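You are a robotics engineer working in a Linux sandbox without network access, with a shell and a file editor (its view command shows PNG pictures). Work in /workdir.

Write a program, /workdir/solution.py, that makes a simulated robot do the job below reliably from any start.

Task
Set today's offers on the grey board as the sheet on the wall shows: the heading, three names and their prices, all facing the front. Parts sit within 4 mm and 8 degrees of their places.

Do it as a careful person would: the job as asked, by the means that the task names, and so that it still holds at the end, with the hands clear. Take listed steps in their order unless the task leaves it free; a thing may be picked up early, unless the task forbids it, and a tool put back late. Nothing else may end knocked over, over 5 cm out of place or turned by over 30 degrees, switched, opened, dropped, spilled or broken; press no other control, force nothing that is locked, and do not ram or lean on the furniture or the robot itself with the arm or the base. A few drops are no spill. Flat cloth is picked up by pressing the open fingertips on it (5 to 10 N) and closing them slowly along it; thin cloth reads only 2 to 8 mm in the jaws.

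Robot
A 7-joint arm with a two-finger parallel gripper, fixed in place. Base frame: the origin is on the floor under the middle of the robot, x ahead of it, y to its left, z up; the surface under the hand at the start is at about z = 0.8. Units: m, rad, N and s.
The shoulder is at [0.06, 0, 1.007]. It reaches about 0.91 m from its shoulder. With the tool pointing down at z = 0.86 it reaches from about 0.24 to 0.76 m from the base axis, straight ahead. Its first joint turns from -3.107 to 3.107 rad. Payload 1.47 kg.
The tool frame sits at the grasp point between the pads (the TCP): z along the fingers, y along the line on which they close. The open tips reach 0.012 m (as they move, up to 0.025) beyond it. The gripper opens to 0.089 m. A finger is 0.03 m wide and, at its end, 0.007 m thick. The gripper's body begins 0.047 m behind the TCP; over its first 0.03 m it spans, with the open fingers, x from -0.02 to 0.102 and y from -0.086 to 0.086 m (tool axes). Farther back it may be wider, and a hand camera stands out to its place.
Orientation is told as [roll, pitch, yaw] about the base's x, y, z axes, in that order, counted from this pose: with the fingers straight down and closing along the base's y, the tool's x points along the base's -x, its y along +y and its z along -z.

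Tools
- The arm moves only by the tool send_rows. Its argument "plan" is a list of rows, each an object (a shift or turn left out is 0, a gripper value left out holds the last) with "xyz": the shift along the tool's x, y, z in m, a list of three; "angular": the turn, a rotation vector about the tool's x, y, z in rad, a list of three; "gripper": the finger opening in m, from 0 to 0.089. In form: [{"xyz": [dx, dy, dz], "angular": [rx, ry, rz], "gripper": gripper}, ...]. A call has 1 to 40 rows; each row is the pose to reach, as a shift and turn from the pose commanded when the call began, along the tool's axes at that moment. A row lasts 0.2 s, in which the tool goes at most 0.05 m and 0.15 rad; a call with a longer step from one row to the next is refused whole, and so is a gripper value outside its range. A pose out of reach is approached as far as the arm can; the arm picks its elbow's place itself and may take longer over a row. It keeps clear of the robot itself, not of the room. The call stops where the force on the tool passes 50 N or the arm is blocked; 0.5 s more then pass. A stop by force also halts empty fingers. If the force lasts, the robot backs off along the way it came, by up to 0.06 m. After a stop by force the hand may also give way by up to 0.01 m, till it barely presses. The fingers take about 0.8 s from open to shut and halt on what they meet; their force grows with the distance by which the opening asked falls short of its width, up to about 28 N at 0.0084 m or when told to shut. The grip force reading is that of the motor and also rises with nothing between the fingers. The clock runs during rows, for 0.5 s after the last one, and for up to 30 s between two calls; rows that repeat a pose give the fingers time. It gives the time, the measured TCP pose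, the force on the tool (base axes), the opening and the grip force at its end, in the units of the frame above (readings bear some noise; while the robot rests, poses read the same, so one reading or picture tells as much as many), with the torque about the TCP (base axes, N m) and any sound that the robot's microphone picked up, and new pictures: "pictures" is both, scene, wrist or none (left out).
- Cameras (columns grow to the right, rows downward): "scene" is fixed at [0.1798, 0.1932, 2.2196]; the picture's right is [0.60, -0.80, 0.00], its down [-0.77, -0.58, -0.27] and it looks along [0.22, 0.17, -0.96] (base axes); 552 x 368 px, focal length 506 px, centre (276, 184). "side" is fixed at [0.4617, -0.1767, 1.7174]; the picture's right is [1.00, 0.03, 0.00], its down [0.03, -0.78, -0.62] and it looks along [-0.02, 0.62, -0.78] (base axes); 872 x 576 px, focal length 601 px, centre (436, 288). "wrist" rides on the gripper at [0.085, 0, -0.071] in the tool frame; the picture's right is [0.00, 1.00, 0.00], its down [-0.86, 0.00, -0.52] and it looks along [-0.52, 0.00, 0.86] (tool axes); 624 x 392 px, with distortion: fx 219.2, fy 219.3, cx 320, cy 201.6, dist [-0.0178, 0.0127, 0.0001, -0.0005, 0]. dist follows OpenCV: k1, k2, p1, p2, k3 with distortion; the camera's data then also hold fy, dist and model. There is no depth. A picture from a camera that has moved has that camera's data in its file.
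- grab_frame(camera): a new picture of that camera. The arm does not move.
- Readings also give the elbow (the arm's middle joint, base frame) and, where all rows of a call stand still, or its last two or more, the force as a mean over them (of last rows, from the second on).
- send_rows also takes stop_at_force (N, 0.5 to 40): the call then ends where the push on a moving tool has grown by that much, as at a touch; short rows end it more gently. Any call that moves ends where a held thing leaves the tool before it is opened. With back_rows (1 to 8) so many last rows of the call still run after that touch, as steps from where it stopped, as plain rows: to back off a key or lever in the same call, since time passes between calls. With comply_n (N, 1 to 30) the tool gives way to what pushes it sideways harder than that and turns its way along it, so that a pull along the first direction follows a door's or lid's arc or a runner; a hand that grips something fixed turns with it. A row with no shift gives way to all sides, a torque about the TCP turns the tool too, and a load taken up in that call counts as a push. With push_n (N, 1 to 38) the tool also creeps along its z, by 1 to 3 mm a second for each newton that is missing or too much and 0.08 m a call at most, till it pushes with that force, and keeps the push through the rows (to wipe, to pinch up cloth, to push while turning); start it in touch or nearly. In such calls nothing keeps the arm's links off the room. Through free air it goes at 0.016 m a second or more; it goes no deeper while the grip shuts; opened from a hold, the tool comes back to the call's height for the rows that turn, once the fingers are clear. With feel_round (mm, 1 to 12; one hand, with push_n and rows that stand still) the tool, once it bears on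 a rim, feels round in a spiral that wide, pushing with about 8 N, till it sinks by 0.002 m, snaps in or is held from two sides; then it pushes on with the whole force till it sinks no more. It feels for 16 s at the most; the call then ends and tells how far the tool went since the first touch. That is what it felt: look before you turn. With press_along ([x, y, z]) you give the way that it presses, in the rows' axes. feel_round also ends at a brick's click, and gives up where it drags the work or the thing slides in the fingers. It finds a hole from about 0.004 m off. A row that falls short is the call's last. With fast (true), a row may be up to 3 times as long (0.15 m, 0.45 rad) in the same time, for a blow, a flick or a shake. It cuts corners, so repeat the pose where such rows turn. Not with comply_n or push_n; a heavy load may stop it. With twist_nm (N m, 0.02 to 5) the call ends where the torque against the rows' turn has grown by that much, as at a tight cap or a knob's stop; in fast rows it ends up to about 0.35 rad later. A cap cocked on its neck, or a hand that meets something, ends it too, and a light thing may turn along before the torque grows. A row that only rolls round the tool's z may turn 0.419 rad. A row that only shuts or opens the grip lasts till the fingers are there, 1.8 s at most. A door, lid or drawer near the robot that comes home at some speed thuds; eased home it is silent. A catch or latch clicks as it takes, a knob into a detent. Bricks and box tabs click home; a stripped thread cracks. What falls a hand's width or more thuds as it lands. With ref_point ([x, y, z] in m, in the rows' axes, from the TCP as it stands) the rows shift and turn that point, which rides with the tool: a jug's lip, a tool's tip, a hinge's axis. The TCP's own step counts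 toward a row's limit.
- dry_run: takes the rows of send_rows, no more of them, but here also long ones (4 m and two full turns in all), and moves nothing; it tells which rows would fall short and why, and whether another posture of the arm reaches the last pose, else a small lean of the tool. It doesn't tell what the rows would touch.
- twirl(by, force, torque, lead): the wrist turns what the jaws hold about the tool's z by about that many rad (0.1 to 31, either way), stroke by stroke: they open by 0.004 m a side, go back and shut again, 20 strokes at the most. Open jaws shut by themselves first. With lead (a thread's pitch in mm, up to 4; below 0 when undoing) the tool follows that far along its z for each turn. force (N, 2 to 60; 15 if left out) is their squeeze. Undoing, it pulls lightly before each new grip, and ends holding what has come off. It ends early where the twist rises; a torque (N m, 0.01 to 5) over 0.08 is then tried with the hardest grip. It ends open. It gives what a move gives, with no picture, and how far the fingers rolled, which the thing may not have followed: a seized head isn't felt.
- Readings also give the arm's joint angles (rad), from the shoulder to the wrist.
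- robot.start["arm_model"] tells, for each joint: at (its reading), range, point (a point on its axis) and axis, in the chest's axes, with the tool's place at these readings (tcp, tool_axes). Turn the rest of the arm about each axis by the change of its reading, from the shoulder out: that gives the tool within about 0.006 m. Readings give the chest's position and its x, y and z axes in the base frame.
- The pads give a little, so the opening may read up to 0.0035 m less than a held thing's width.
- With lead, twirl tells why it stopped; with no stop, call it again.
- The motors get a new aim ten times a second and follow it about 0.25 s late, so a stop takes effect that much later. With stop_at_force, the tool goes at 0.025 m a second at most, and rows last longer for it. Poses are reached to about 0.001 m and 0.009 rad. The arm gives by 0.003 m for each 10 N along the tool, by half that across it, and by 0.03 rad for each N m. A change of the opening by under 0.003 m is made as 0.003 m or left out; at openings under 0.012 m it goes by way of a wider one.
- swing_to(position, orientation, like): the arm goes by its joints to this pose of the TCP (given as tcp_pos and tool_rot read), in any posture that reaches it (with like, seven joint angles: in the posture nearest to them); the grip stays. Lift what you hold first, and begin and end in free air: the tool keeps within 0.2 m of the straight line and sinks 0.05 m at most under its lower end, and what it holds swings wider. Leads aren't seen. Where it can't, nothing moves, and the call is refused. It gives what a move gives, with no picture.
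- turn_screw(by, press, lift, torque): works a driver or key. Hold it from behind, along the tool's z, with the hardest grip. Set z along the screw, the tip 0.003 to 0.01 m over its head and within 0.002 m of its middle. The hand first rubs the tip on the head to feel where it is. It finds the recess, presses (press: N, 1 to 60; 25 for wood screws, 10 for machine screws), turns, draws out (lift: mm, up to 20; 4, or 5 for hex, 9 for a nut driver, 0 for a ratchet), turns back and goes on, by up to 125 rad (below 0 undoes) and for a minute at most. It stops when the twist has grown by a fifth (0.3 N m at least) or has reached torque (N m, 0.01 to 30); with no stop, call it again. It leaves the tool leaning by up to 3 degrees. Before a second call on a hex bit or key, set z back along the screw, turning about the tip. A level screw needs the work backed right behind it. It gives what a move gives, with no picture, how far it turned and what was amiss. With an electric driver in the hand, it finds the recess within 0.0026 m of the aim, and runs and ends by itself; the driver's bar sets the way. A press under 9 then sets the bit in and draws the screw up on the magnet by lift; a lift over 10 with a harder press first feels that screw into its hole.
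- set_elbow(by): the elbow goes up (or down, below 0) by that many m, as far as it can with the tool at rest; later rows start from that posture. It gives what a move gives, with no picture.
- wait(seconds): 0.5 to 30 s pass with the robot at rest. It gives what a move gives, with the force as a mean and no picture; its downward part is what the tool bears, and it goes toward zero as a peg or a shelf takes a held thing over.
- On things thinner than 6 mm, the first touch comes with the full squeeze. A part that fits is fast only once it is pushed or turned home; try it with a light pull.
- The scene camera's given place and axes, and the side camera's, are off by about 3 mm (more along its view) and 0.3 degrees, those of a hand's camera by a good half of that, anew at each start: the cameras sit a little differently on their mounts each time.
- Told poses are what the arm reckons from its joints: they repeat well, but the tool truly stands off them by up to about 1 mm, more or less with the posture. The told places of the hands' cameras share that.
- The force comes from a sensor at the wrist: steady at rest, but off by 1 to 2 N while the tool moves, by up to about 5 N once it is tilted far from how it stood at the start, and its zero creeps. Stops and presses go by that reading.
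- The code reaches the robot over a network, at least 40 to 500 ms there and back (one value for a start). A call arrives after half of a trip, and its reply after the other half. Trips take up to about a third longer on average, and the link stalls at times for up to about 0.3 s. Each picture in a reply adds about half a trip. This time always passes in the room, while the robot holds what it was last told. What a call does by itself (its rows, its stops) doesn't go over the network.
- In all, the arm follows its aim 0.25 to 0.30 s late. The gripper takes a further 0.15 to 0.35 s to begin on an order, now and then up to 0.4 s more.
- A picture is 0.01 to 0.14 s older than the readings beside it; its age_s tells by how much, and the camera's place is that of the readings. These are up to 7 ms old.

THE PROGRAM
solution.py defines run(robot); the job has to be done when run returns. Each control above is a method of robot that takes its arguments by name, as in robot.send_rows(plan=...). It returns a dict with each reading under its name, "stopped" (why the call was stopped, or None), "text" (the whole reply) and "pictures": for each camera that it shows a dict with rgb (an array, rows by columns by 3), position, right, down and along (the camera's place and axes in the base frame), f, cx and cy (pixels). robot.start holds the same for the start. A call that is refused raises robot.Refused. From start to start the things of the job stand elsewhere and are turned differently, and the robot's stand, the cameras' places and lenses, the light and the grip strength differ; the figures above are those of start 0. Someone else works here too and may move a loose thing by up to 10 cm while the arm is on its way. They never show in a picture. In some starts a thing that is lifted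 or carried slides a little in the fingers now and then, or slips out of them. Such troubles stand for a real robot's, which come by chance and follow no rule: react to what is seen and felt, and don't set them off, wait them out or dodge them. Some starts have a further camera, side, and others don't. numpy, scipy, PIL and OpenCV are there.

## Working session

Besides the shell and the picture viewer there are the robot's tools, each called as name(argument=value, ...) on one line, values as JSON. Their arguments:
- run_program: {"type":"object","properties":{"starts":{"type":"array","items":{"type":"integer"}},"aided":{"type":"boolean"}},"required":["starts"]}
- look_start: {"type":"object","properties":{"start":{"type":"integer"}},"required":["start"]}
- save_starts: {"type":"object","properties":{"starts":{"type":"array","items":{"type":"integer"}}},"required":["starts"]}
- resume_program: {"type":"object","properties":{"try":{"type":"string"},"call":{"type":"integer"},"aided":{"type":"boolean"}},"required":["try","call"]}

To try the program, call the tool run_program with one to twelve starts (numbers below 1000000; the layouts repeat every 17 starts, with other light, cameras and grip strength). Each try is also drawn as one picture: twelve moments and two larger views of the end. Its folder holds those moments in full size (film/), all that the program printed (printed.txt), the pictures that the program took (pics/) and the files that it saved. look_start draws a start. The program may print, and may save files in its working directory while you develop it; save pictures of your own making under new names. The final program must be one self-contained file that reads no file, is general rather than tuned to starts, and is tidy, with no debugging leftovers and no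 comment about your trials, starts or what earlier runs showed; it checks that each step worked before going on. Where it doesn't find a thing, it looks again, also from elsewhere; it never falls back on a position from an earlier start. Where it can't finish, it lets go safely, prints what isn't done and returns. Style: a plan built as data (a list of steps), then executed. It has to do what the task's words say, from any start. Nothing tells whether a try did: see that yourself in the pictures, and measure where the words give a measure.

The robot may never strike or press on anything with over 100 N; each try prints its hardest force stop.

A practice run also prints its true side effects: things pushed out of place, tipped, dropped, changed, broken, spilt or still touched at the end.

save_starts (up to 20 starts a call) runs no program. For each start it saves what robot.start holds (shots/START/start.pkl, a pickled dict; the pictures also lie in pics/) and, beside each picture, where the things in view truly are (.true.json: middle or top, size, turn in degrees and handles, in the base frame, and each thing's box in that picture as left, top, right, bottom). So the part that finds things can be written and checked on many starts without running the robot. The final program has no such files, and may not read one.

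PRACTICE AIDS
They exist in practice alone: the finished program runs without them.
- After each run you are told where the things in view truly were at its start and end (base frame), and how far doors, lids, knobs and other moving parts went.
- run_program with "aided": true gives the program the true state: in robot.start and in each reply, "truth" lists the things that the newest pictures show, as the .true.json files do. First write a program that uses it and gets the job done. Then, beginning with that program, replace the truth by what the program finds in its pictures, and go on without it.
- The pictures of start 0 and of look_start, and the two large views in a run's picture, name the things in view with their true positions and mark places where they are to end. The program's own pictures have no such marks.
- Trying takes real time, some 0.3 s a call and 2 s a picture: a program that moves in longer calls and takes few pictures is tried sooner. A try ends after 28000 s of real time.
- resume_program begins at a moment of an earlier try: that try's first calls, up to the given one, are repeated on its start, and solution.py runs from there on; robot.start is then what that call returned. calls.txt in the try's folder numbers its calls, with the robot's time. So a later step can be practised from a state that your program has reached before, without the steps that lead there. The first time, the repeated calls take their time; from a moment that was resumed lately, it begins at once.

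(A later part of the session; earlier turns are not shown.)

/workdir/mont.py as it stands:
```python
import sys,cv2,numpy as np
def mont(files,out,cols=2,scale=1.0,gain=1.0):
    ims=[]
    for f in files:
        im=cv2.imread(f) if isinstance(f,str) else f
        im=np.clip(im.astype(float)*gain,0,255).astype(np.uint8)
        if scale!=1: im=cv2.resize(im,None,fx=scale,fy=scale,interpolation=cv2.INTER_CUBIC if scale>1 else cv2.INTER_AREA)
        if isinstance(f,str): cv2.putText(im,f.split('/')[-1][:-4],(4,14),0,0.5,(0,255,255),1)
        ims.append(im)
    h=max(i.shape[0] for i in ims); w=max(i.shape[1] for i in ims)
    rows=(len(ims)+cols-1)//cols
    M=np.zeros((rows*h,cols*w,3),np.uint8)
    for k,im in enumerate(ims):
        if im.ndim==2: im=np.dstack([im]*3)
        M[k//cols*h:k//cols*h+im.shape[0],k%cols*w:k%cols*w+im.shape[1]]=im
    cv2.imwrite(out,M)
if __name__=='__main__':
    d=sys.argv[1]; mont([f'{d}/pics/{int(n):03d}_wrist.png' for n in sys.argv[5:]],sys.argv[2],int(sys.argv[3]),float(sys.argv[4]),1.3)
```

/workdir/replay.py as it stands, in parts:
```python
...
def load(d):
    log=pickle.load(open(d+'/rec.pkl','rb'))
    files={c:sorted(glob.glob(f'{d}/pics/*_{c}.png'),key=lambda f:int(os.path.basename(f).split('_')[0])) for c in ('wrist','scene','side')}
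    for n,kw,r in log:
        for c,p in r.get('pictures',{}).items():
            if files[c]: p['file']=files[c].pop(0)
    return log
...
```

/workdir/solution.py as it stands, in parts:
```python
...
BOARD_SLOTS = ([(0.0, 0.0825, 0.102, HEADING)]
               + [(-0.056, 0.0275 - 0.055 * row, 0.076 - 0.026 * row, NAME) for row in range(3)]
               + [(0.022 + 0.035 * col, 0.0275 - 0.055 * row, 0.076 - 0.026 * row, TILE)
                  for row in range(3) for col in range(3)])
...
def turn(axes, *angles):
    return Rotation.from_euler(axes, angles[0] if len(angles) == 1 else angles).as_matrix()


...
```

run_program(starts=[202,211,400,401,402,403,404,405,406,407,408,409])

```text
start 202: the program ran to its end; ended at 387 s after 147 calls; force stops 0; side effects: none; picture: runs/022_start202/film.png
truly, at the start (base frame, m): heading plate middle [0.318, 0.61, 0.83], turned -52.0 degrees; noodle name plate middle [0.236, 0.546, 0.83], turned -52.0 degrees; number seven tile middle [0.547, 0.214, 0.83], turned -51.0 degrees; number eight tile middle [0.496, 0.172, 0.83], turned -51.0 degrees; number zero tile middle [0.536, 0.122, 0.83], turned -51.0 degrees; salt name plate middle [0.154, 0.481, 0.83], turned -52.0 degrees; number eight tile middle [0.639, 0.205, 0.83], turned -51.0 degrees; number two tile middle [0.679, 0.155, 0.83], turned -51.0 degrees; number five tile middle [0.576, 0.073, 0.83], turned -51.0 degrees; vinegar name plate middle [0.277, 0.578, 0.83], turned -52.0 degrees; number seven tile middle [0.69, 0.247, 0.83], turned -51.0 degrees; number four tile middle [0.65, 0.296, 0.83], turned -51.0 degrees; number zero tile middle [0.599, 0.255, 0.83], turned -51.0 degrees; number three tile middle [0.588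, 0.164, 0.83], turned -51.0 degrees; number one tile middle [0.628, 0.114, 0.83], turned -51.0 degrees; number tile holder middle [0.613, 0.184, 0.809], turned -51.0 degrees
truly, at the end (base frame, m): heading plate middle [0.491, 0.421, 0.914], turned -45.0 degrees; noodle name plate middle [0.412, 0.421, 0.888], turned -45.0 degrees; number seven tile middle [0.39, 0.289, 0.836], turned -45.0 degrees; number eight tile middle [0.493, 0.342, 0.888], turned -45.0 degrees; number zero tile middle [0.517, 0.317, 0.888], turned -45.0 degrees; salt name plate middle [0.374, 0.383, 0.862], turned -45.0 degrees; number eight tile middle [0.429, 0.327, 0.862], turned -45.0 degrees; number two tile middle [0.454, 0.302, 0.862], turned -45.0 degrees; number five tile middle [0.479, 0.278, 0.862], turned -45.0 degrees; vinegar name plate middle [0.335, 0.344, 0.836], turned -45.0 degrees; number seven tile middle [0.468, 0.366, 0.888], turned -45.0 degrees; number four tile middle [0.415, 0.264, 0.836], turned -45.0 degrees; number zero tile middle [0.44, 0.239, 0.836], turned -45.0 degrees; offers board middle [0.433, 0.362, 0.851], turned -45.0 degrees; number three tile middle [0.588, 0.164, 0.83], turned -51.0 degrees; polenta name plate middle [0.195, 0.514, 0.83], turned -52.0 degrees

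start 211: the program ran to its end; ended at 413 s after 159 calls; force stops 0; side effects: none; picture: runs/022_start211/film.png
truly, at the start (base frame, m): heading plate middle [0.278, 0.685, 0.83], turned -42.0 degrees; noodle name plate middle [0.208, 0.607, 0.83], turned -42.0 degrees; number seven tile middle [0.488, 0.21, 0.83], turned -52.0 degrees; number eight tile middle [0.436, 0.169, 0.83], turned -52.0 degrees; number zero tile middle [0.475, 0.119, 0.83], turned -52.0 degrees; salt name plate middle [0.139, 0.53, 0.83], turned -42.0 degrees; number eight tile middle [0.579, 0.201, 0.83], turned -52.0 degrees; number two tile middle [0.619, 0.151, 0.83], turned -52.0 degrees; number five tile middle [0.515, 0.069, 0.83], turned -52.0 degrees; vinegar name plate middle [0.243, 0.646, 0.83], turned -42.0 degrees; number seven tile middle [0.631, 0.242, 0.83], turned -52.0 degrees; number four tile middle [0.591, 0.292, 0.83], turned -52.0 degrees; number zero tile middle [0.539, 0.251, 0.83], turned -52.0 degrees; offers board middle [0.398, 0.398, 0.851], turned -45.0 degrees; number three tile middle [0.527, 0.16, 0.83], turned -52.0 degrees; number tile holder middle [0.553, 0.181, 0.809], turned -52.0 degrees
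truly, at the end (base frame, m): heading plate middle [0.456, 0.456, 0.914], turned -45.0 degrees; noodle name plate middle [0.378, 0.457, 0.888], turned -45.0 degrees; number seven tile middle [0.355, 0.324, 0.836], turned -45.0 degrees; number eight tile middle [0.458, 0.377, 0.888], turned -45.0 degrees; number zero tile middle [0.482, 0.352, 0.888], turned -45.0 degrees; salt name plate middle [0.339, 0.418, 0.862], turned -45.0 degrees; number eight tile middle [0.394, 0.363, 0.862], turned -45.0 degrees; number two tile middle [0.419, 0.337, 0.862], turned -45.0 degrees; number five tile middle [0.444, 0.313, 0.862], turned -45.0 degrees; vinegar name plate middle [0.3, 0.38, 0.836], turned -45.0 degrees; number seven tile middle [0.433, 0.402, 0.888], turned -45.0 degrees; number four tile middle [0.38, 0.299, 0.836], turned -45.0 degrees; number zero tile middle [0.405, 0.275, 0.836], turned -45.0 degrees; offers board middle [0.398, 0.398, 0.851], turned -45.0 degrees; number three tile middle [0.527, 0.16, 0.83], turned -52.0 degrees; polenta name plate middle [0.175, 0.569, 0.83], turned -42.0 degrees

start 400: the program ran to its end; ended at 503 s after 175 calls; force stops 0; side effects: none; picture: runs/022_start400/film.png
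truly, at the start (base frame, m): heading plate middle [0.449, 0.574, 0.83], turned -49.0 degrees; noodle name plate middle [0.37, 0.506, 0.83], turned -49.0 degrees; number seven tile middle [0.66, 0.163, 0.83], turned -46.0 degrees; number eight tile middle [0.613, 0.117, 0.83], turned -46.0 degrees; number zero tile middle [0.657, 0.071, 0.83], turned -46.0 degrees; salt name plate middle [0.291, 0.439, 0.83], turned -49.0 degrees; number eight tile middle [0.752, 0.163, 0.83], turned -46.0 degrees; number two tile middle [0.797, 0.117, 0.83], turned -46.0 degrees; number five tile middle [0.702, 0.025, 0.83], turned -46.0 degrees; vinegar name plate middle [0.409, 0.54, 0.83], turned -49.0 degrees; number seven tile middle [0.8, 0.209, 0.83], turned -46.0 degrees; number four tile middle [0.755, 0.255, 0.83], turned -46.0 degrees; number zero tile middle [0.708, 0.209, 0.83], turned -46.0 degrees; polenta name plate middle [0.33, 0.472, 0.83], turned -49.0 degrees; name plate holder middle [0.37, 0.506, 0.809], turned -49.0 degrees; offers board middle [0.575, 0.362, 0.851], turned -45.0 degrees
truly, at the end (base frame, m): heading plate middle [0.633, 0.421, 0.914], turned -45.0 degrees; noodle name plate middle [0.554, 0.422, 0.888], turned -45.0 degrees; number seven tile middle [0.532, 0.288, 0.836], turned -45.0 degrees; number eight tile middle [0.635, 0.341, 0.888], turned -45.0 degrees; number zero tile middle [0.581, 0.239, 0.836], turned -45.0 degrees; salt name plate middle [0.515, 0.383, 0.862], turned -45.0 degrees; number eight tile middle [0.571, 0.327, 0.862], turned -45.0 degrees; number two tile middle [0.595, 0.303, 0.862], turned -46.0 degrees; number five tile middle [0.621, 0.278, 0.862], turned -45.0 degrees; vinegar name plate middle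 [0.477, 0.344, 0.836], turned -45.0 degrees; number seven tile middle [0.61, 0.366, 0.888], turned -45.0 degrees; number four tile middle [0.557, 0.264, 0.836], turned -45.0 degrees; number zero tile middle [0.659, 0.317, 0.888], turned -45.0 degrees; offers board middle [0.575, 0.362, 0.851], turned -45.0 degrees; polenta name plate middle [0.33, 0.472, 0.83], turned -49.0 degrees; number three tile middle [0.704, 0.117, 0.83], turned -46.0 degrees

start 401: the program ran to its end; ended at 453 s after 168 calls; force stops 0; side effects: none; picture: runs/022_start401/film.png
truly, at the start (base frame, m): heading plate middle [0.419, 0.621, 0.83], turned -42.0 degrees; noodle name plate middle [0.35, 0.544, 0.83], turned -42.0 degrees; number seven tile middle [0.612, 0.211, 0.83], turned -46.0 degrees; number eight tile middle [0.565, 0.165, 0.83], turned -46.0 degrees; number zero tile middle [0.609, 0.119, 0.83], turned -46.0 degrees; salt name plate middle [0.28, 0.466, 0.83], turned -42.0 degrees; number eight tile middle [0.704, 0.211, 0.83], turned -46.0 degrees; number two tile middle [0.749, 0.166, 0.83], turned -46.0 degrees; number five tile middle [0.654, 0.074, 0.83], turned -46.0 degrees; vinegar name plate middle [0.384, 0.583, 0.83], turned -42.0 degrees; number seven tile middle [0.751, 0.257, 0.83], turned -46.0 degrees; number four tile middle [0.707, 0.303, 0.83], turned -46.0 degrees; number zero tile middle [0.659, 0.257, 0.83], turned -46.0 degrees; number one tile middle [0.701, 0.12, 0.83], turned -46.0 degrees; number three tile middle [0.657, 0.165, 0.83], turned -46.0 degrees; number tile holder middle [0.68, 0.188, 0.809], turned -46.0 degrees
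truly, at the end (base frame, m): heading plate middle [0.562, 0.421, 0.914], turned -45.0 degrees; noodle name plate middle [0.484, 0.421, 0.888], turned -45.0 degrees; number seven tile middle [0.461, 0.289, 0.836], turned -45.0 degrees; number eight tile middle [0.5, 0.327, 0.862], turned -45.0 degrees; number zero tile middle [0.511, 0.239, 0.836], turned -45.0 degrees; salt name plate middle [0.445, 0.383, 0.862], turned -45.0 degrees; number eight tile middle [0.564, 0.342, 0.888], turned -45.0 degrees; number two tile middle [0.525, 0.302, 0.862], turned -45.0 degrees; number five tile middle [0.549, 0.278, 0.862], turned -45.0 degrees; vinegar name plate middle [0.406, 0.344, 0.836], turned -45.0 degrees; number seven tile middle [0.539, 0.366, 0.888], turned -45.0 degrees; number four tile middle [0.486, 0.264, 0.836], turned -45.0 degrees; number zero tile middle [0.588, 0.317, 0.888], turned -45.0 degrees; offers board middle [0.504, 0.362, 0.851], turned -45.0 degrees; polenta name plate middle [0.316, 0.505, 0.83], turned -42.0 degrees; number three tile middle [0.657, 0.167, 0.83], turned -45.0 degrees

start 402: the program ran to its end; ended at 433 s after 170 calls; force stops 0; side effects: none; picture: runs/022_start402/film.png
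truly, at the start (base frame, m): heading plate middle [0.373, 0.633, 0.83], turned -50.0 degrees; noodle name plate middle [0.293, 0.566, 0.83], turned -50.0 degrees; number seven tile middle [0.606, 0.26, 0.83], turned -48.0 degrees; number eight tile middle [0.556, 0.217, 0.83], turned -48.0 degrees; number zero tile middle [0.599, 0.169, 0.83], turned -48.0 degrees; salt name plate middle [0.213, 0.5, 0.83], turned -50.0 degrees; number eight tile middle [0.698, 0.257, 0.83], turned -48.0 degrees; number two tile middle [0.74, 0.209, 0.83], turned -48.0 degrees; number five tile middle [0.642, 0.121, 0.83], turned -48.0 degrees; vinegar name plate middle [0.333, 0.6, 0.83], turned -50.0 degrees; number seven tile middle [0.747, 0.3, 0.83], turned -48.0 degrees; number four tile middle [0.704, 0.348, 0.83], turned -48.0 degrees; number zero tile middle [0.655, 0.304, 0.83], turned -48.0 degrees; offers board middle [0.468, 0.398, 0.851], turned -45.0 degrees; polenta name plate middle [0.253, 0.533, 0.83], turned -50.0 degrees; name plate holder middle [0.293, 0.566, 0.809], turned -50.0 degrees
truly, at the end (base frame, m): heading plate middle [0.526, 0.456, 0.914], turned -45.0 degrees; noodle name plate middle [0.448, 0.457, 0.888], turned -45.0 degrees; number seven tile middle [0.426, 0.323, 0.836], turned -45.0 degrees; number eight tile middle [0.528, 0.377, 0.888], turned -45.0 degrees; number zero tile middle [0.475, 0.275, 0.836], turned -45.0 degrees; salt name plate middle [0.409, 0.418, 0.862], turned -45.0 degrees; number eight tile middle [0.465, 0.363, 0.862], turned -45.0 degrees; number two tile middle [0.49, 0.338, 0.862], turned -45.0 degrees; number five tile middle [0.514, 0.314, 0.862], turned -45.0 degrees; vinegar name plate middle [0.371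, 0.379, 0.836], turned -45.0 degrees; number seven tile middle [0.503, 0.401, 0.888], turned -45.0 degrees; number four tile middle [0.45, 0.299, 0.836], turned -45.0 degrees; number zero tile middle [0.553, 0.353, 0.888], turned -45.0 degrees; offers board middle [0.468, 0.398, 0.851], turned -45.0 degrees; polenta name plate middle [0.254, 0.535, 0.83], turned -50.0 degrees; number three tile middle [0.648, 0.212, 0.83], turned -48.0 degrees

start 403: the program ran to its end; ended at 393 s after 144 calls; force stops 0; side effects: none; picture: runs/022_start403/film.png
truly, at the start (base frame, m): heading plate middle [0.277, 0.567, 0.83], turned -45.0 degrees; noodle name plate middle [0.202, 0.494, 0.83], turned -45.0 degrees; number seven tile middle [0.522, 0.196, 0.83], turned -50.0 degrees; number eight tile middle [0.472, 0.153, 0.83], turned -50.0 degrees; number zero tile middle [0.514, 0.104, 0.83], turned -50.0 degrees; salt name plate middle [0.128, 0.421, 0.83], turned -45.0 degrees; number eight tile middle [0.614, 0.19, 0.83], turned -50.0 degrees; number two tile middle [0.656, 0.141, 0.83], turned -50.0 degrees; number five tile middle [0.555, 0.056, 0.83], turned -50.0 degrees; vinegar name plate middle [0.239, 0.531, 0.83], turned -45.0 degrees; number seven tile middle [0.664, 0.233, 0.83], turned -50.0 degrees; number four tile middle [0.623, 0.281, 0.83], turned -50.0 degrees; number zero tile middle [0.573, 0.239, 0.83], turned -50.0 degrees; polenta name plate middle [0.165, 0.458, 0.83], turned -45.0 degrees; name plate holder middle [0.202, 0.494, 0.809], turned -45.0 degrees
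truly, at the end (base frame, m): heading plate middle [0.491, 0.421, 0.914], turned -45.0 degrees; noodle name plate middle [0.412, 0.422, 0.888], turned -45.0 degrees; number seven tile middle [0.39, 0.289, 0.836], turned -45.0 degrees; number eight tile middle [0.429, 0.328, 0.862], turned -45.0 degrees; number zero tile middle [0.517, 0.317, 0.888], turned -45.0 degrees; salt name plate middle [0.374, 0.382, 0.862], turned -45.0 degrees; number eight tile middle [0.493, 0.341, 0.888], turned -45.0 degrees; number two tile middle [0.454, 0.303, 0.862], turned -45.0 degrees; number five tile middle [0.479, 0.278, 0.862], turned -45.0 degrees; vinegar name plate middle [0.335, 0.344, 0.836], turned -45.0 degrees; number seven tile middle [0.468, 0.366, 0.888], turned -45.0 degrees; number four tile middle [0.415, 0.264, 0.836], turned -45.0 degrees; number zero tile middle [0.44, 0.24, 0.836], turned -45.0 degrees; offers board middle [0.433, 0.362, 0.851], turned -45.0 degrees; number three tile middle [0.564, 0.147, 0.83], turned -49.0 degrees; polenta name plate middle [0.165, 0.458, 0.83], turned -45.0 degrees

start 404: the program ran to its end; ended at 378 s after 143 calls; force stops 0; side effects: none; picture: runs/022_start404/film.png
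truly, at the start (base frame, m): heading plate middle [0.359, 0.595, 0.83], turned -36.0 degrees; noodle name plate middle [0.297, 0.511, 0.83], turned -36.0 degrees; number seven tile middle [0.555, 0.167, 0.83], turned -45.0 degrees; number eight tile middle [0.508, 0.121, 0.83], turned -45.0 degrees; number zero tile middle [0.553, 0.075, 0.83], turned -45.0 degrees; salt name plate middle [0.235, 0.427, 0.83], turned -36.0 degrees; number eight tile middle [0.647, 0.168, 0.83], turned -45.0 degrees; number two tile middle [0.692, 0.123, 0.83], turned -45.0 degrees; number five tile middle [0.598, 0.03, 0.83], turned -45.0 degrees; vinegar name plate middle [0.328, 0.553, 0.83], turned -36.0 degrees; number seven tile middle [0.694, 0.215, 0.83], turned -45.0 degrees; number four tile middle [0.649, 0.26, 0.83], turned -45.0 degrees; number zero tile middle [0.602, 0.214, 0.83], turned -45.0 degrees; polenta name plate middle [0.266, 0.469, 0.83], turned -36.0 degrees; name plate holder middle [0.297, 0.511, 0.809], turned -36.0 degrees; offers board middle [0.468, 0.327, 0.851], turned -45.0 degrees
truly, at the end (base frame, m): heading plate middle [0.527, 0.385, 0.914], turned -45.0 degrees; noodle name plate middle [0.448, 0.386, 0.888], turned -45.0 degrees; number seven tile middle [0.426, 0.253, 0.836], turned -44.0 degrees; number eight tile middle [0.528, 0.306, 0.888], turned -45.0 degrees; number zero tile middle [0.553, 0.282, 0.888], turned -45.0 degrees; salt name plate middle [0.41, 0.347, 0.862], turned -45.0 degrees; number eight tile middle [0.465, 0.292, 0.862], turned -45.0 degrees; number two tile middle [0.49, 0.267, 0.862], turned -45.0 degrees; number five tile middle [0.514, 0.243, 0.862], turned -45.0 degrees; vinegar name plate middle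 [0.37, 0.309, 0.836], turned -45.0 degrees; number seven tile middle [0.504, 0.331, 0.888], turned -45.0 degrees; number four tile middle [0.451, 0.228, 0.836], turned -45.0 degrees; number zero tile middle [0.475, 0.204, 0.836], turned -45.0 degrees; offers board middle [0.468, 0.327, 0.851], turned -45.0 degrees; number three tile middle [0.6, 0.122, 0.83], turned -45.0 degrees; polenta name plate middle [0.266, 0.469, 0.83], turned -36.0 degrees

start 405: the program ran to its end; ended at 401 s after 156 calls; force stops 0; side effects: none; picture: runs/022_start405/film.png
truly, at the start (base frame, m): heading plate middle [0.254, 0.621, 0.83], turned -38.0 degrees; noodle name plate middle [0.19, 0.54, 0.83], turned -38.0 degrees; number seven tile middle [0.529, 0.251, 0.83], turned -42.0 degrees; number eight tile middle [0.484, 0.202, 0.83], turned -42.0 degrees; number zero tile middle [0.532, 0.159, 0.83], turned -42.0 degrees; salt name plate middle [0.125, 0.458, 0.83], turned -38.0 degrees; number eight tile middle [0.62, 0.257, 0.83], turned -42.0 degrees; number two tile middle [0.668, 0.214, 0.83], turned -42.0 degrees; number five tile middle [0.579, 0.116, 0.83], turned -42.0 degrees; vinegar name plate middle [0.222, 0.58, 0.83], turned -38.0 degrees; number seven tile middle [0.665, 0.306, 0.83], turned -42.0 degrees; number four tile middle [0.617, 0.349, 0.83], turned -42.0 degrees; number zero tile middle [0.573, 0.3, 0.83], turned -42.0 degrees; polenta name plate middle [0.158, 0.499, 0.83], turned -38.0 degrees; name plate holder middle [0.19, 0.54, 0.809], turned -38.0 degrees; offers board middle [0.398, 0.398, 0.851], turned -45.0 degrees
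truly, at the end (base frame, m): heading plate middle [0.456, 0.456, 0.914], turned -45.0 degrees; noodle name plate middle [0.377, 0.457, 0.888], turned -45.0 degrees; number seven tile middle [0.355, 0.324, 0.836], turned -45.0 degrees; number eight tile middle [0.394, 0.362, 0.862], turned -45.0 degrees; number zero tile middle [0.483, 0.352, 0.888], turned -45.0 degrees; salt name plate middle [0.339, 0.418, 0.862], turned -45.0 degrees; number eight tile middle [0.458, 0.377, 0.888], turned -45.0 degrees; number two tile middle [0.419, 0.338, 0.862], turned -45.0 degrees; number five tile middle [0.444, 0.314, 0.862], turned -45.0 degrees; vinegar name plate middle [0.3, 0.379, 0.836], turned -45.0 degrees; number seven tile middle [0.433, 0.401, 0.888], turned -45.0 degrees; number four tile middle [0.38, 0.299, 0.836], turned -45.0 degrees; number zero tile middle [0.405, 0.274, 0.836], turned -45.0 degrees; offers board middle [0.398, 0.398, 0.851], turned -45.0 degrees; polenta name plate middle [0.158, 0.499, 0.83], turned -38.0 degrees; name plate holder middle [0.19, 0.54, 0.809], turned -38.0 degrees

start 406: the program ran to its end; ended at 431 s after 156 calls; force stops 0; side effects: none; picture: runs/022_start406/film.png
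truly, at the start (base frame, m): heading plate middle [0.318, 0.61, 0.83], turned -52.0 degrees; noodle name plate middle [0.236, 0.546, 0.83], turned -52.0 degrees; number seven tile middle [0.547, 0.214, 0.83], turned -51.0 degrees; number eight tile middle [0.496, 0.172, 0.83], turned -51.0 degrees; number zero tile middle [0.536, 0.122, 0.83], turned -51.0 degrees; salt name plate middle [0.154, 0.481, 0.83], turned -52.0 degrees; number eight tile middle [0.639, 0.205, 0.83], turned -51.0 degrees; number two tile middle [0.679, 0.155, 0.83], turned -51.0 degrees; number five tile middle [0.576, 0.073, 0.83], turned -51.0 degrees; vinegar name plate middle [0.277, 0.578, 0.83], turned -52.0 degrees; number seven tile middle [0.69, 0.247, 0.83], turned -51.0 degrees; number four tile middle [0.65, 0.296, 0.83], turned -51.0 degrees; number zero tile middle [0.599, 0.255, 0.83], turned -51.0 degrees; number three tile middle [0.588, 0.164, 0.83], turned -51.0 degrees; number one tile middle [0.628, 0.114, 0.83], turned -51.0 degrees; number tile holder middle [0.613, 0.184, 0.809], turned -51.0 degrees
truly, at the end (base frame, m): heading plate middle [0.491, 0.421, 0.914], turned -45.0 degrees; noodle name plate middle [0.413, 0.422, 0.888], turned -45.0 degrees; number seven tile middle [0.468, 0.367, 0.888], turned -45.0 degrees; number eight tile middle [0.43, 0.327, 0.862], turned -45.0 degrees; number zero tile middle [0.518, 0.317, 0.888], turned -45.0 degrees; salt name plate middle [0.374, 0.383, 0.862], turned -45.0 degrees; number eight tile middle [0.493, 0.342, 0.888], turned -45.0 degrees; number two tile middle [0.454, 0.303, 0.862], turned -45.0 degrees; number five tile middle [0.479, 0.278, 0.862], turned -45.0 degrees; vinegar name plate middle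 [0.335, 0.344, 0.836], turned -45.0 degrees; number seven tile middle [0.391, 0.289, 0.836], turned -45.0 degrees; number four tile middle [0.416, 0.264, 0.836], turned -45.0 degrees; number zero tile middle [0.44, 0.239, 0.836], turned -45.0 degrees; offers board middle [0.433, 0.362, 0.851], turned -45.0 degrees; number three tile middle [0.587, 0.164, 0.83], turned -51.0 degrees; polenta name plate middle [0.195, 0.514, 0.83], turned -52.0 degrees

start 407: the program ran to its end; ended at 650 s after 215 calls; force stops 0; side effects: none; picture: runs/022_start407/film.png
truly, at the start (base frame, m): heading plate middle [0.389, 0.499, 0.83], turned -35.0 degrees; noodle name plate middle [0.329, 0.413, 0.83], turned -35.0 degrees; number seven tile middle [0.631, 0.067, 0.83], turned -39.0 degrees; number eight tile middle [0.589, 0.015, 0.83], turned -39.0 degrees; number zero tile middle [0.639, -0.025, 0.83], turned -39.0 degrees; salt name plate middle [0.27, 0.328, 0.83], turned -35.0 degrees; number eight tile middle [0.722, 0.079, 0.83], turned -39.0 degrees; number two tile middle [0.772, 0.039, 0.83], turned -39.0 degrees; number five tile middle [0.689, -0.065, 0.83], turned -39.0 degrees; vinegar name plate middle [0.359, 0.456, 0.83], turned -35.0 degrees; number seven tile middle [0.763, 0.13, 0.83], turned -39.0 degrees; number four tile middle [0.713, 0.17, 0.83], turned -39.0 degrees; number zero tile middle [0.672, 0.118, 0.83], turned -39.0 degrees; polenta name plate middle [0.3, 0.371, 0.83], turned -35.0 degrees; name plate holder middle [0.329, 0.413, 0.809], turned -35.0 degrees; offers board middle [0.504, 0.221, 0.851], turned -45.0 degrees
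truly, at the end (base frame, m): heading plate middle [0.562, 0.279, 0.914], turned -45.0 degrees; noodle name plate middle [0.484, 0.281, 0.888], turned -45.0 degrees; number seven tile middle [0.461, 0.147, 0.836], turned -45.0 degrees; number eight tile middle [0.563, 0.2, 0.888], turned -45.0 degrees; number zero tile middle [0.588, 0.176, 0.888], turned -45.0 degrees; salt name plate middle [0.445, 0.242, 0.862], turned -45.0 degrees; number eight tile middle [0.5, 0.186, 0.862], turned -45.0 degrees; number two tile middle [0.525, 0.161, 0.862], turned -45.0 degrees; number five tile middle [0.55, 0.137, 0.862], turned -45.0 degrees; vinegar name plate middle [0.406, 0.202, 0.836], turned -45.0 degrees; number seven tile middle [0.539, 0.224, 0.888], turned -45.0 degrees; number four tile middle [0.486, 0.123, 0.836], turned -45.0 degrees; number zero tile middle [0.51, 0.098, 0.836], turned -45.0 degrees; offers board middle [0.504, 0.221, 0.851], turned -45.0 degrees; polenta name plate middle [0.3, 0.371, 0.83], turned -35.0 degrees; number three tile middle [0.681, 0.028, 0.83], turned -39.0 degrees

start 408: the program ran to its end; ended at 615 s after 213 calls; force stops 0; side effects: none; picture: runs/022_start408/film.png
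truly, at the start (base frame, m): heading plate middle [0.335, 0.647, 0.83], turned -44.0 degrees; noodle name plate middle [0.263, 0.572, 0.83], turned -44.0 degrees; number seven tile middle [0.577, 0.256, 0.83], turned -44.0 degrees; number eight tile middle [0.532, 0.208, 0.83], turned -44.0 degrees; number zero tile middle [0.578, 0.164, 0.83], turned -44.0 degrees; salt name plate middle [0.19, 0.498, 0.83], turned -44.0 degrees; number eight tile middle [0.669, 0.259, 0.83], turned -44.0 degrees; number two tile middle [0.715, 0.215, 0.83], turned -44.0 degrees; number five tile middle [0.624, 0.12, 0.83], turned -44.0 degrees; vinegar name plate middle [0.299, 0.61, 0.83], turned -44.0 degrees; number seven tile middle [0.715, 0.307, 0.83], turned -44.0 degrees; number four tile middle [0.669, 0.351, 0.83], turned -44.0 degrees; number zero tile middle [0.623, 0.304, 0.83], turned -44.0 degrees; number three tile middle [0.624, 0.212, 0.83], turned -44.0 degrees; number one tile middle [0.67, 0.167, 0.83], turned -44.0 degrees; number tile holder middle [0.646, 0.235, 0.809], turned -44.0 degrees
truly, at the end (base frame, m): heading plate middle [0.527, 0.456, 0.914], turned -45.0 degrees; noodle name plate middle [0.448, 0.457, 0.888], turned -45.0 degrees; number seven tile middle [0.504, 0.402, 0.888], turned -45.0 degrees; number eight tile middle [0.464, 0.363, 0.862], turned -45.0 degrees; number zero tile middle [0.475, 0.275, 0.836], turned -45.0 degrees; salt name plate middle [0.409, 0.418, 0.862], turned -45.0 degrees; number eight tile middle [0.528, 0.377, 0.888], turned -45.0 degrees; number two tile middle [0.489, 0.338, 0.862], turned -45.0 degrees; number five tile middle [0.514, 0.313, 0.862], turned -45.0 degrees; vinegar name plate middle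 [0.371, 0.379, 0.836], turned -45.0 degrees; number seven tile middle [0.426, 0.323, 0.836], turned -45.0 degrees; number four tile middle [0.451, 0.299, 0.836], turned -45.0 degrees; number zero tile middle [0.553, 0.352, 0.888], turned -45.0 degrees; offers board middle [0.468, 0.398, 0.851], turned -45.0 degrees; number three tile middle [0.623, 0.212, 0.83], turned -44.0 degrees; polenta name plate middle [0.228, 0.536, 0.83], turned -44.0 degrees

start 409: the program ran to its end; ended at 460 s after 176 calls; force stops 0; side effects: none; picture: runs/022_start409/film.png
truly, at the start (base frame, m): heading plate middle [0.353, 0.651, 0.83], turned -40.0 degrees; noodle name plate middle [0.285, 0.572, 0.83], turned -40.0 degrees; number seven tile middle [0.595, 0.225, 0.83], turned -42.0 degrees; number eight tile middle [0.551, 0.176, 0.83], turned -42.0 degrees; number zero tile middle [0.598, 0.133, 0.83], turned -42.0 degrees; salt name plate middle [0.218, 0.493, 0.83], turned -40.0 degrees; number eight tile middle [0.687, 0.231, 0.83], turned -42.0 degrees; number two tile middle [0.734, 0.188, 0.83], turned -42.0 degrees; number five tile middle [0.646, 0.09, 0.83], turned -42.0 degrees; vinegar name plate middle [0.319, 0.612, 0.83], turned -40.0 degrees; number seven tile middle [0.731, 0.28, 0.83], turned -42.0 degrees; number four tile middle [0.684, 0.323, 0.83], turned -42.0 degrees; number zero tile middle [0.64, 0.274, 0.83], turned -42.0 degrees; number three tile middle [0.643, 0.182, 0.83], turned -42.0 degrees
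truly, at the end (base frame, m): heading plate middle [0.562, 0.491, 0.914], turned -45.0 degrees; noodle name plate middle [0.483, 0.492, 0.888], turned -45.0 degrees; number seven tile middle [0.539, 0.437, 0.888], turned -45.0 degrees; number eight tile middle [0.5, 0.398, 0.862], turned -45.0 degrees; number zero tile middle [0.51, 0.31, 0.836], turned -45.0 degrees; salt name plate middle [0.444, 0.454, 0.862], turned -45.0 degrees; number eight tile middle [0.564, 0.412, 0.888], turned -45.0 degrees; number two tile middle [0.525, 0.373, 0.862], turned -45.0 degrees; number five tile middle [0.55, 0.349, 0.862], turned -45.0 degrees; vinegar name plate middle [0.406, 0.414, 0.836], turned -45.0 degrees; number seven tile middle [0.461, 0.359, 0.836], turned -45.0 degrees; number four tile middle [0.486, 0.334, 0.836], turned -45.0 degrees; number zero tile middle [0.588, 0.388, 0.888], turned -45.0 degrees; offers board middle [0.504, 0.433, 0.851], turned -45.0 degrees; polenta name plate middle [0.253, 0.532, 0.83], turned -41.0 degrees; number three tile middle [0.644, 0.183, 0.83], turned -43.0 degrees
```

```bash
cd /workdir; ls runs | sed 's/_start.*//' | uniq -c | tail -6; ls runs/022_start400; wc -c runs/022_*/printed.txt | head -3; cmp solution.py runs/022_start400/solution.py && echo same
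cat > tmp/end.txt <<'E'
202 .433 .362 | .491 .421 .412 .421 .374 .383 .335 .344 .468 .366 .493 .342 .517 .317 .429 .327 .454 .302 .479 .278 .39 .289 .415 .264 .44 .239
211 .398 .398 | .456 .456 .378 .457 .339 .418 .3 .38 .433 .402 .458 .377 .482 .352 .394 .363 .419 .337 .444 .313 .355 .324 .38 .299 .405 .275
400 .575 .362 | .633 .421 .554 .422 .515 .383 .477 .344 .61 .366 .635 .341 .659 .317 .571 .327 .595 .303 .621 .278 .532 .288 .557 .264 .581 .239
401 .504 .362 | .562 .421 .484 .421 .445 .383 .406 .344 .539 .366 .564 .342 .588 .317 .5 .327 .525 .302 .549 .278 .461 .289 .486 .264 .511 .239
402 .468 .398 | .526 .456 .448 .457 .409 .418 .371 .379 .503 .401 .528 .377 .553 .353 .465 .363 .49 .338 .514 .314 .426 .323 .45 .299 .475 .275
403 .433 .362 | .491 .421 .412 .422 .374 .382 .335 .344 .468 .366 .493 .341 .517 .317 .429 .328 .454 .303 .479 .278 .39 .289 .415 .264 .44 .24
404 .468 .327 | .527 .385 .448 .386 .41 .347 .37 .309 .504 .331 .528 .306 .553 .282 .465 .292 .49 .267 .514 .243 .426 .253 .451 .228 .475 .204
405 .398 .398 | .456 .456 .377 .457 .339 .418 .3 .379 .433 .401 .458 .377 .483 .352 .394 .362 .419 .338 .444 .314 .355 .324 .38 .299 .405 .274
406 .433 .362 | .491 .421 .413 .422 .374 .383 .335 .344 .468 .367 .493 .342 .518 .317 .43 .327 .454 .303 .479 .278 .391 .289 .416 .264 .44 .239
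407 .504 .221 | .562 .279 .484 .281 .445 .242 .406 .202 .539 .224 .563 .2 .588 .176 .5 .186 .525 .161 .55 .137 .461 .147 .486 .123 .51 .098
408 .468 .398 | .527 .456 .448 .457 .409 .418 .371 .379 .504 .402 .528 .377 .553 .352 .464 .363 .489 .338 .514 .313 .426 .323 .451 .299 .475 .275
409 .504 .433 | .562 .491 .483 .492 .444 .454 .406 .414 .539 .437 .564 .412 .588 .388 .5 .398 .525 .373 .55 .349 .461 .359 .486 .334 .51 .31
E
python3 - <<'E'
import numpy as np, cv2, glob, json
from solution import BOARD_SLOTS, turn
from mont import mont
S=np.array([s[:2] for s in BOARD_SLOTS])@turn('z',-np.pi/4)[:2,:2].T
for l in open('tmp/end.txt'):
    a,b=l.split('|'); a=a.split(); P=np.array(b.split(),float).reshape(-1,2)-np.array(a[1:],float)
    print(a[0],'worst mm %.1f'%(np.linalg.norm(P-S,axis=1).max()*1000),end='; ')
print()
ims=[]
for d in sorted(glob.glob('runs/022_*')):
    fs=sorted(glob.glob(d+'/pics/*_wrist.png'),key=lambda f:int(f.split('/')[-1].split('_')[0]))
    im=cv2.imread(fs[-3])[:300,130:510].copy(); cv2.putText(im,d[-3:],(4,16),0,0.6,(0,0,255),2); ims.append(im)
    z=np.array([json.load(open(f[:-4]+'.json'))['position'][2] for f in fs]); A=np.array([json.load(open(f[:-4]+'.json'))['along'] for f in fs])
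    yaw=np.arctan2(A[:,1],A[:,0]); dy=np.abs((np.diff(yaw)+np.pi)%(2*np.pi)-np.pi)
    q=(dy>0.5)&(dy<1.75); rounds=[]; k=12
    while k<len(q)-2:
        if q[k:k+3].all() and np.ptp(z[k:k+4])<0.04: rounds.append((k,round(z[k],2))); k+=4
        else: k+=1
    print(d[-3:],len(fs),'look-rounds',rounds)
mont(ims,'tmp/a.png',4)
E
```

```text
     12 014
      6 015
      6 016
      4 017
     12 018
     12 022
calls.txt
film
film.png
pics
printed.txt
solution.py
0 runs/022_start202/printed.txt
0 runs/022_start211/printed.txt
0 runs/022_start400/printed.txt
same
202 worst mm 0.9; 211 worst mm 1.3; 400 worst mm 1.3; 401 worst mm 0.9; 402 worst mm 1.4; 403 worst mm 1.4; 404 worst mm 1.2; 405 worst mm 1.0; 406 worst mm 1.2; 407 worst mm 1.0; 408 worst mm 1.4; 409 worst mm 1.3; 
202 47 look-rounds []
211 46 look-rounds []
400 54 look-rounds [(41, np.float64(1.06)), (45, np.float64(0.99))]
401 48 look-rounds []
402 48 look-rounds []
403 44 look-rounds []
404 44 look-rounds []
405 46 look-rounds []
406 52 look-rounds [(22, np.float64(1.06)), (26, np.float64(0.98))]
407 74 look-rounds [(39, np.float64(1.06)), (43, np.float64(0.99)), (47, np.float64(0.97)), (51, np.float64(1.06)), (55, np.float64(0.98)), (59, np.float64(0.96)), (63, np.float64(0.97))]
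408 61 look-rounds [(31, np.float64(1.06)), (35, np.float64(0.98)), (41, np.float64(0.97))]
409 48 look-rounds []
```

View /workdir/tmp/a.png

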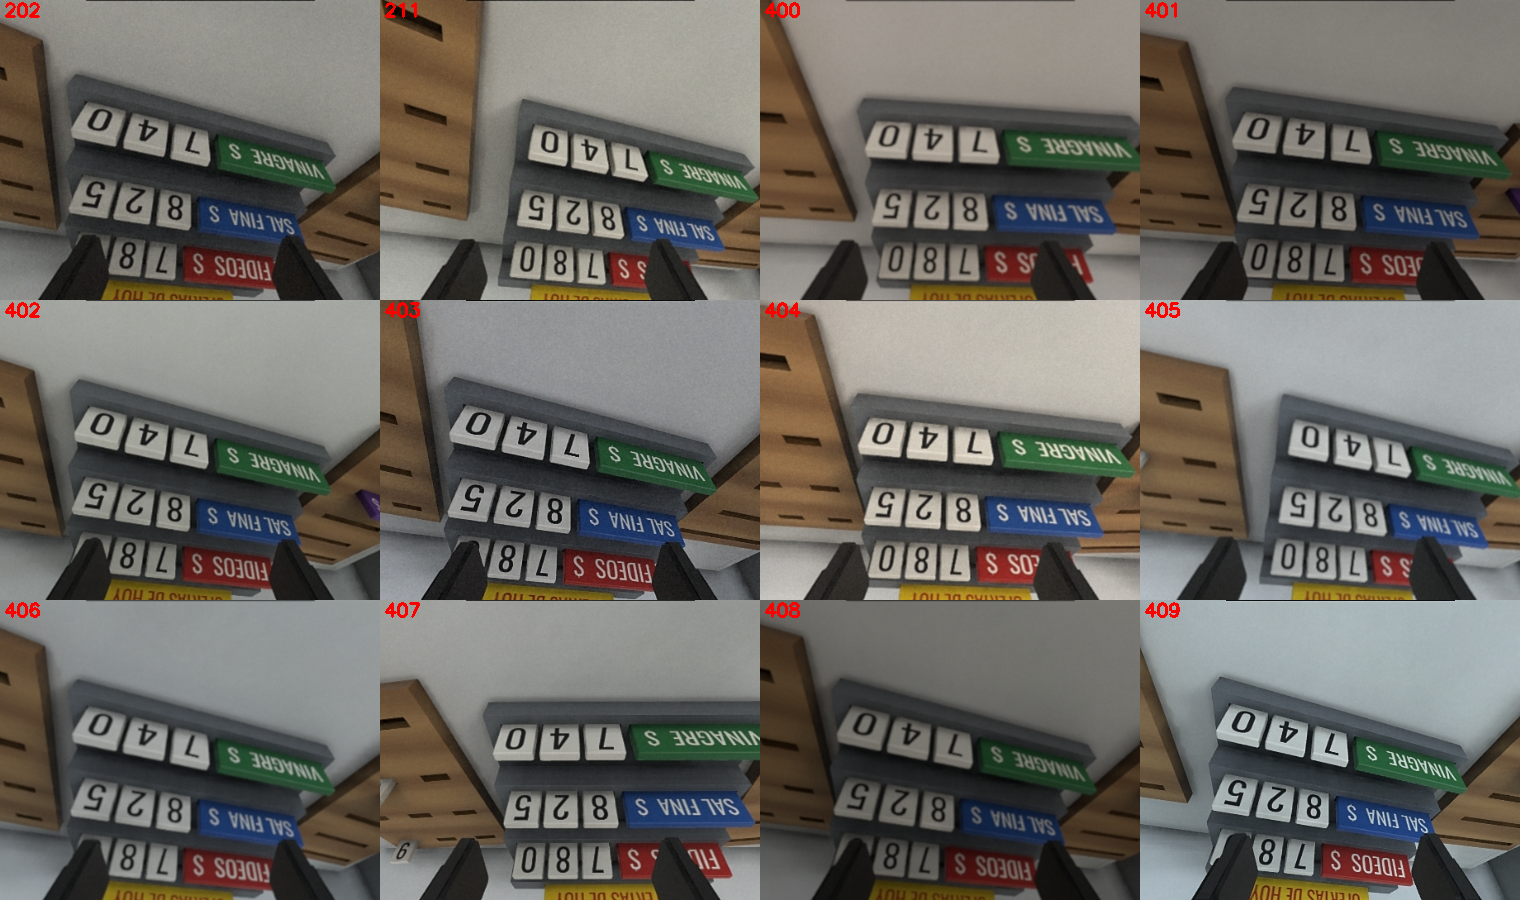

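```bash
cd /workdir && cp solution.py tmp/final_v1.py && python3 - <<'E'
import cv2, glob
from mont import mont
ims=[]
for s,k in ((400,45),(406,26),(407,43),(407,55),(408,35)):
    fs=sorted(glob.glob(f'runs/022_start{s}/pics/*_wrist.png'),key=lambda f:int(f.split('/')[-1].split('_')[0]))
    im=cv2.imread(fs[k+1])[:280,130:510].copy(); cv2.putText(im,str(s),(4,16),0,0.6,(0,0,255),2); ims.append(im)
mont(ims,'tmp/a.png',3)
E
```

```text
(no output)
```

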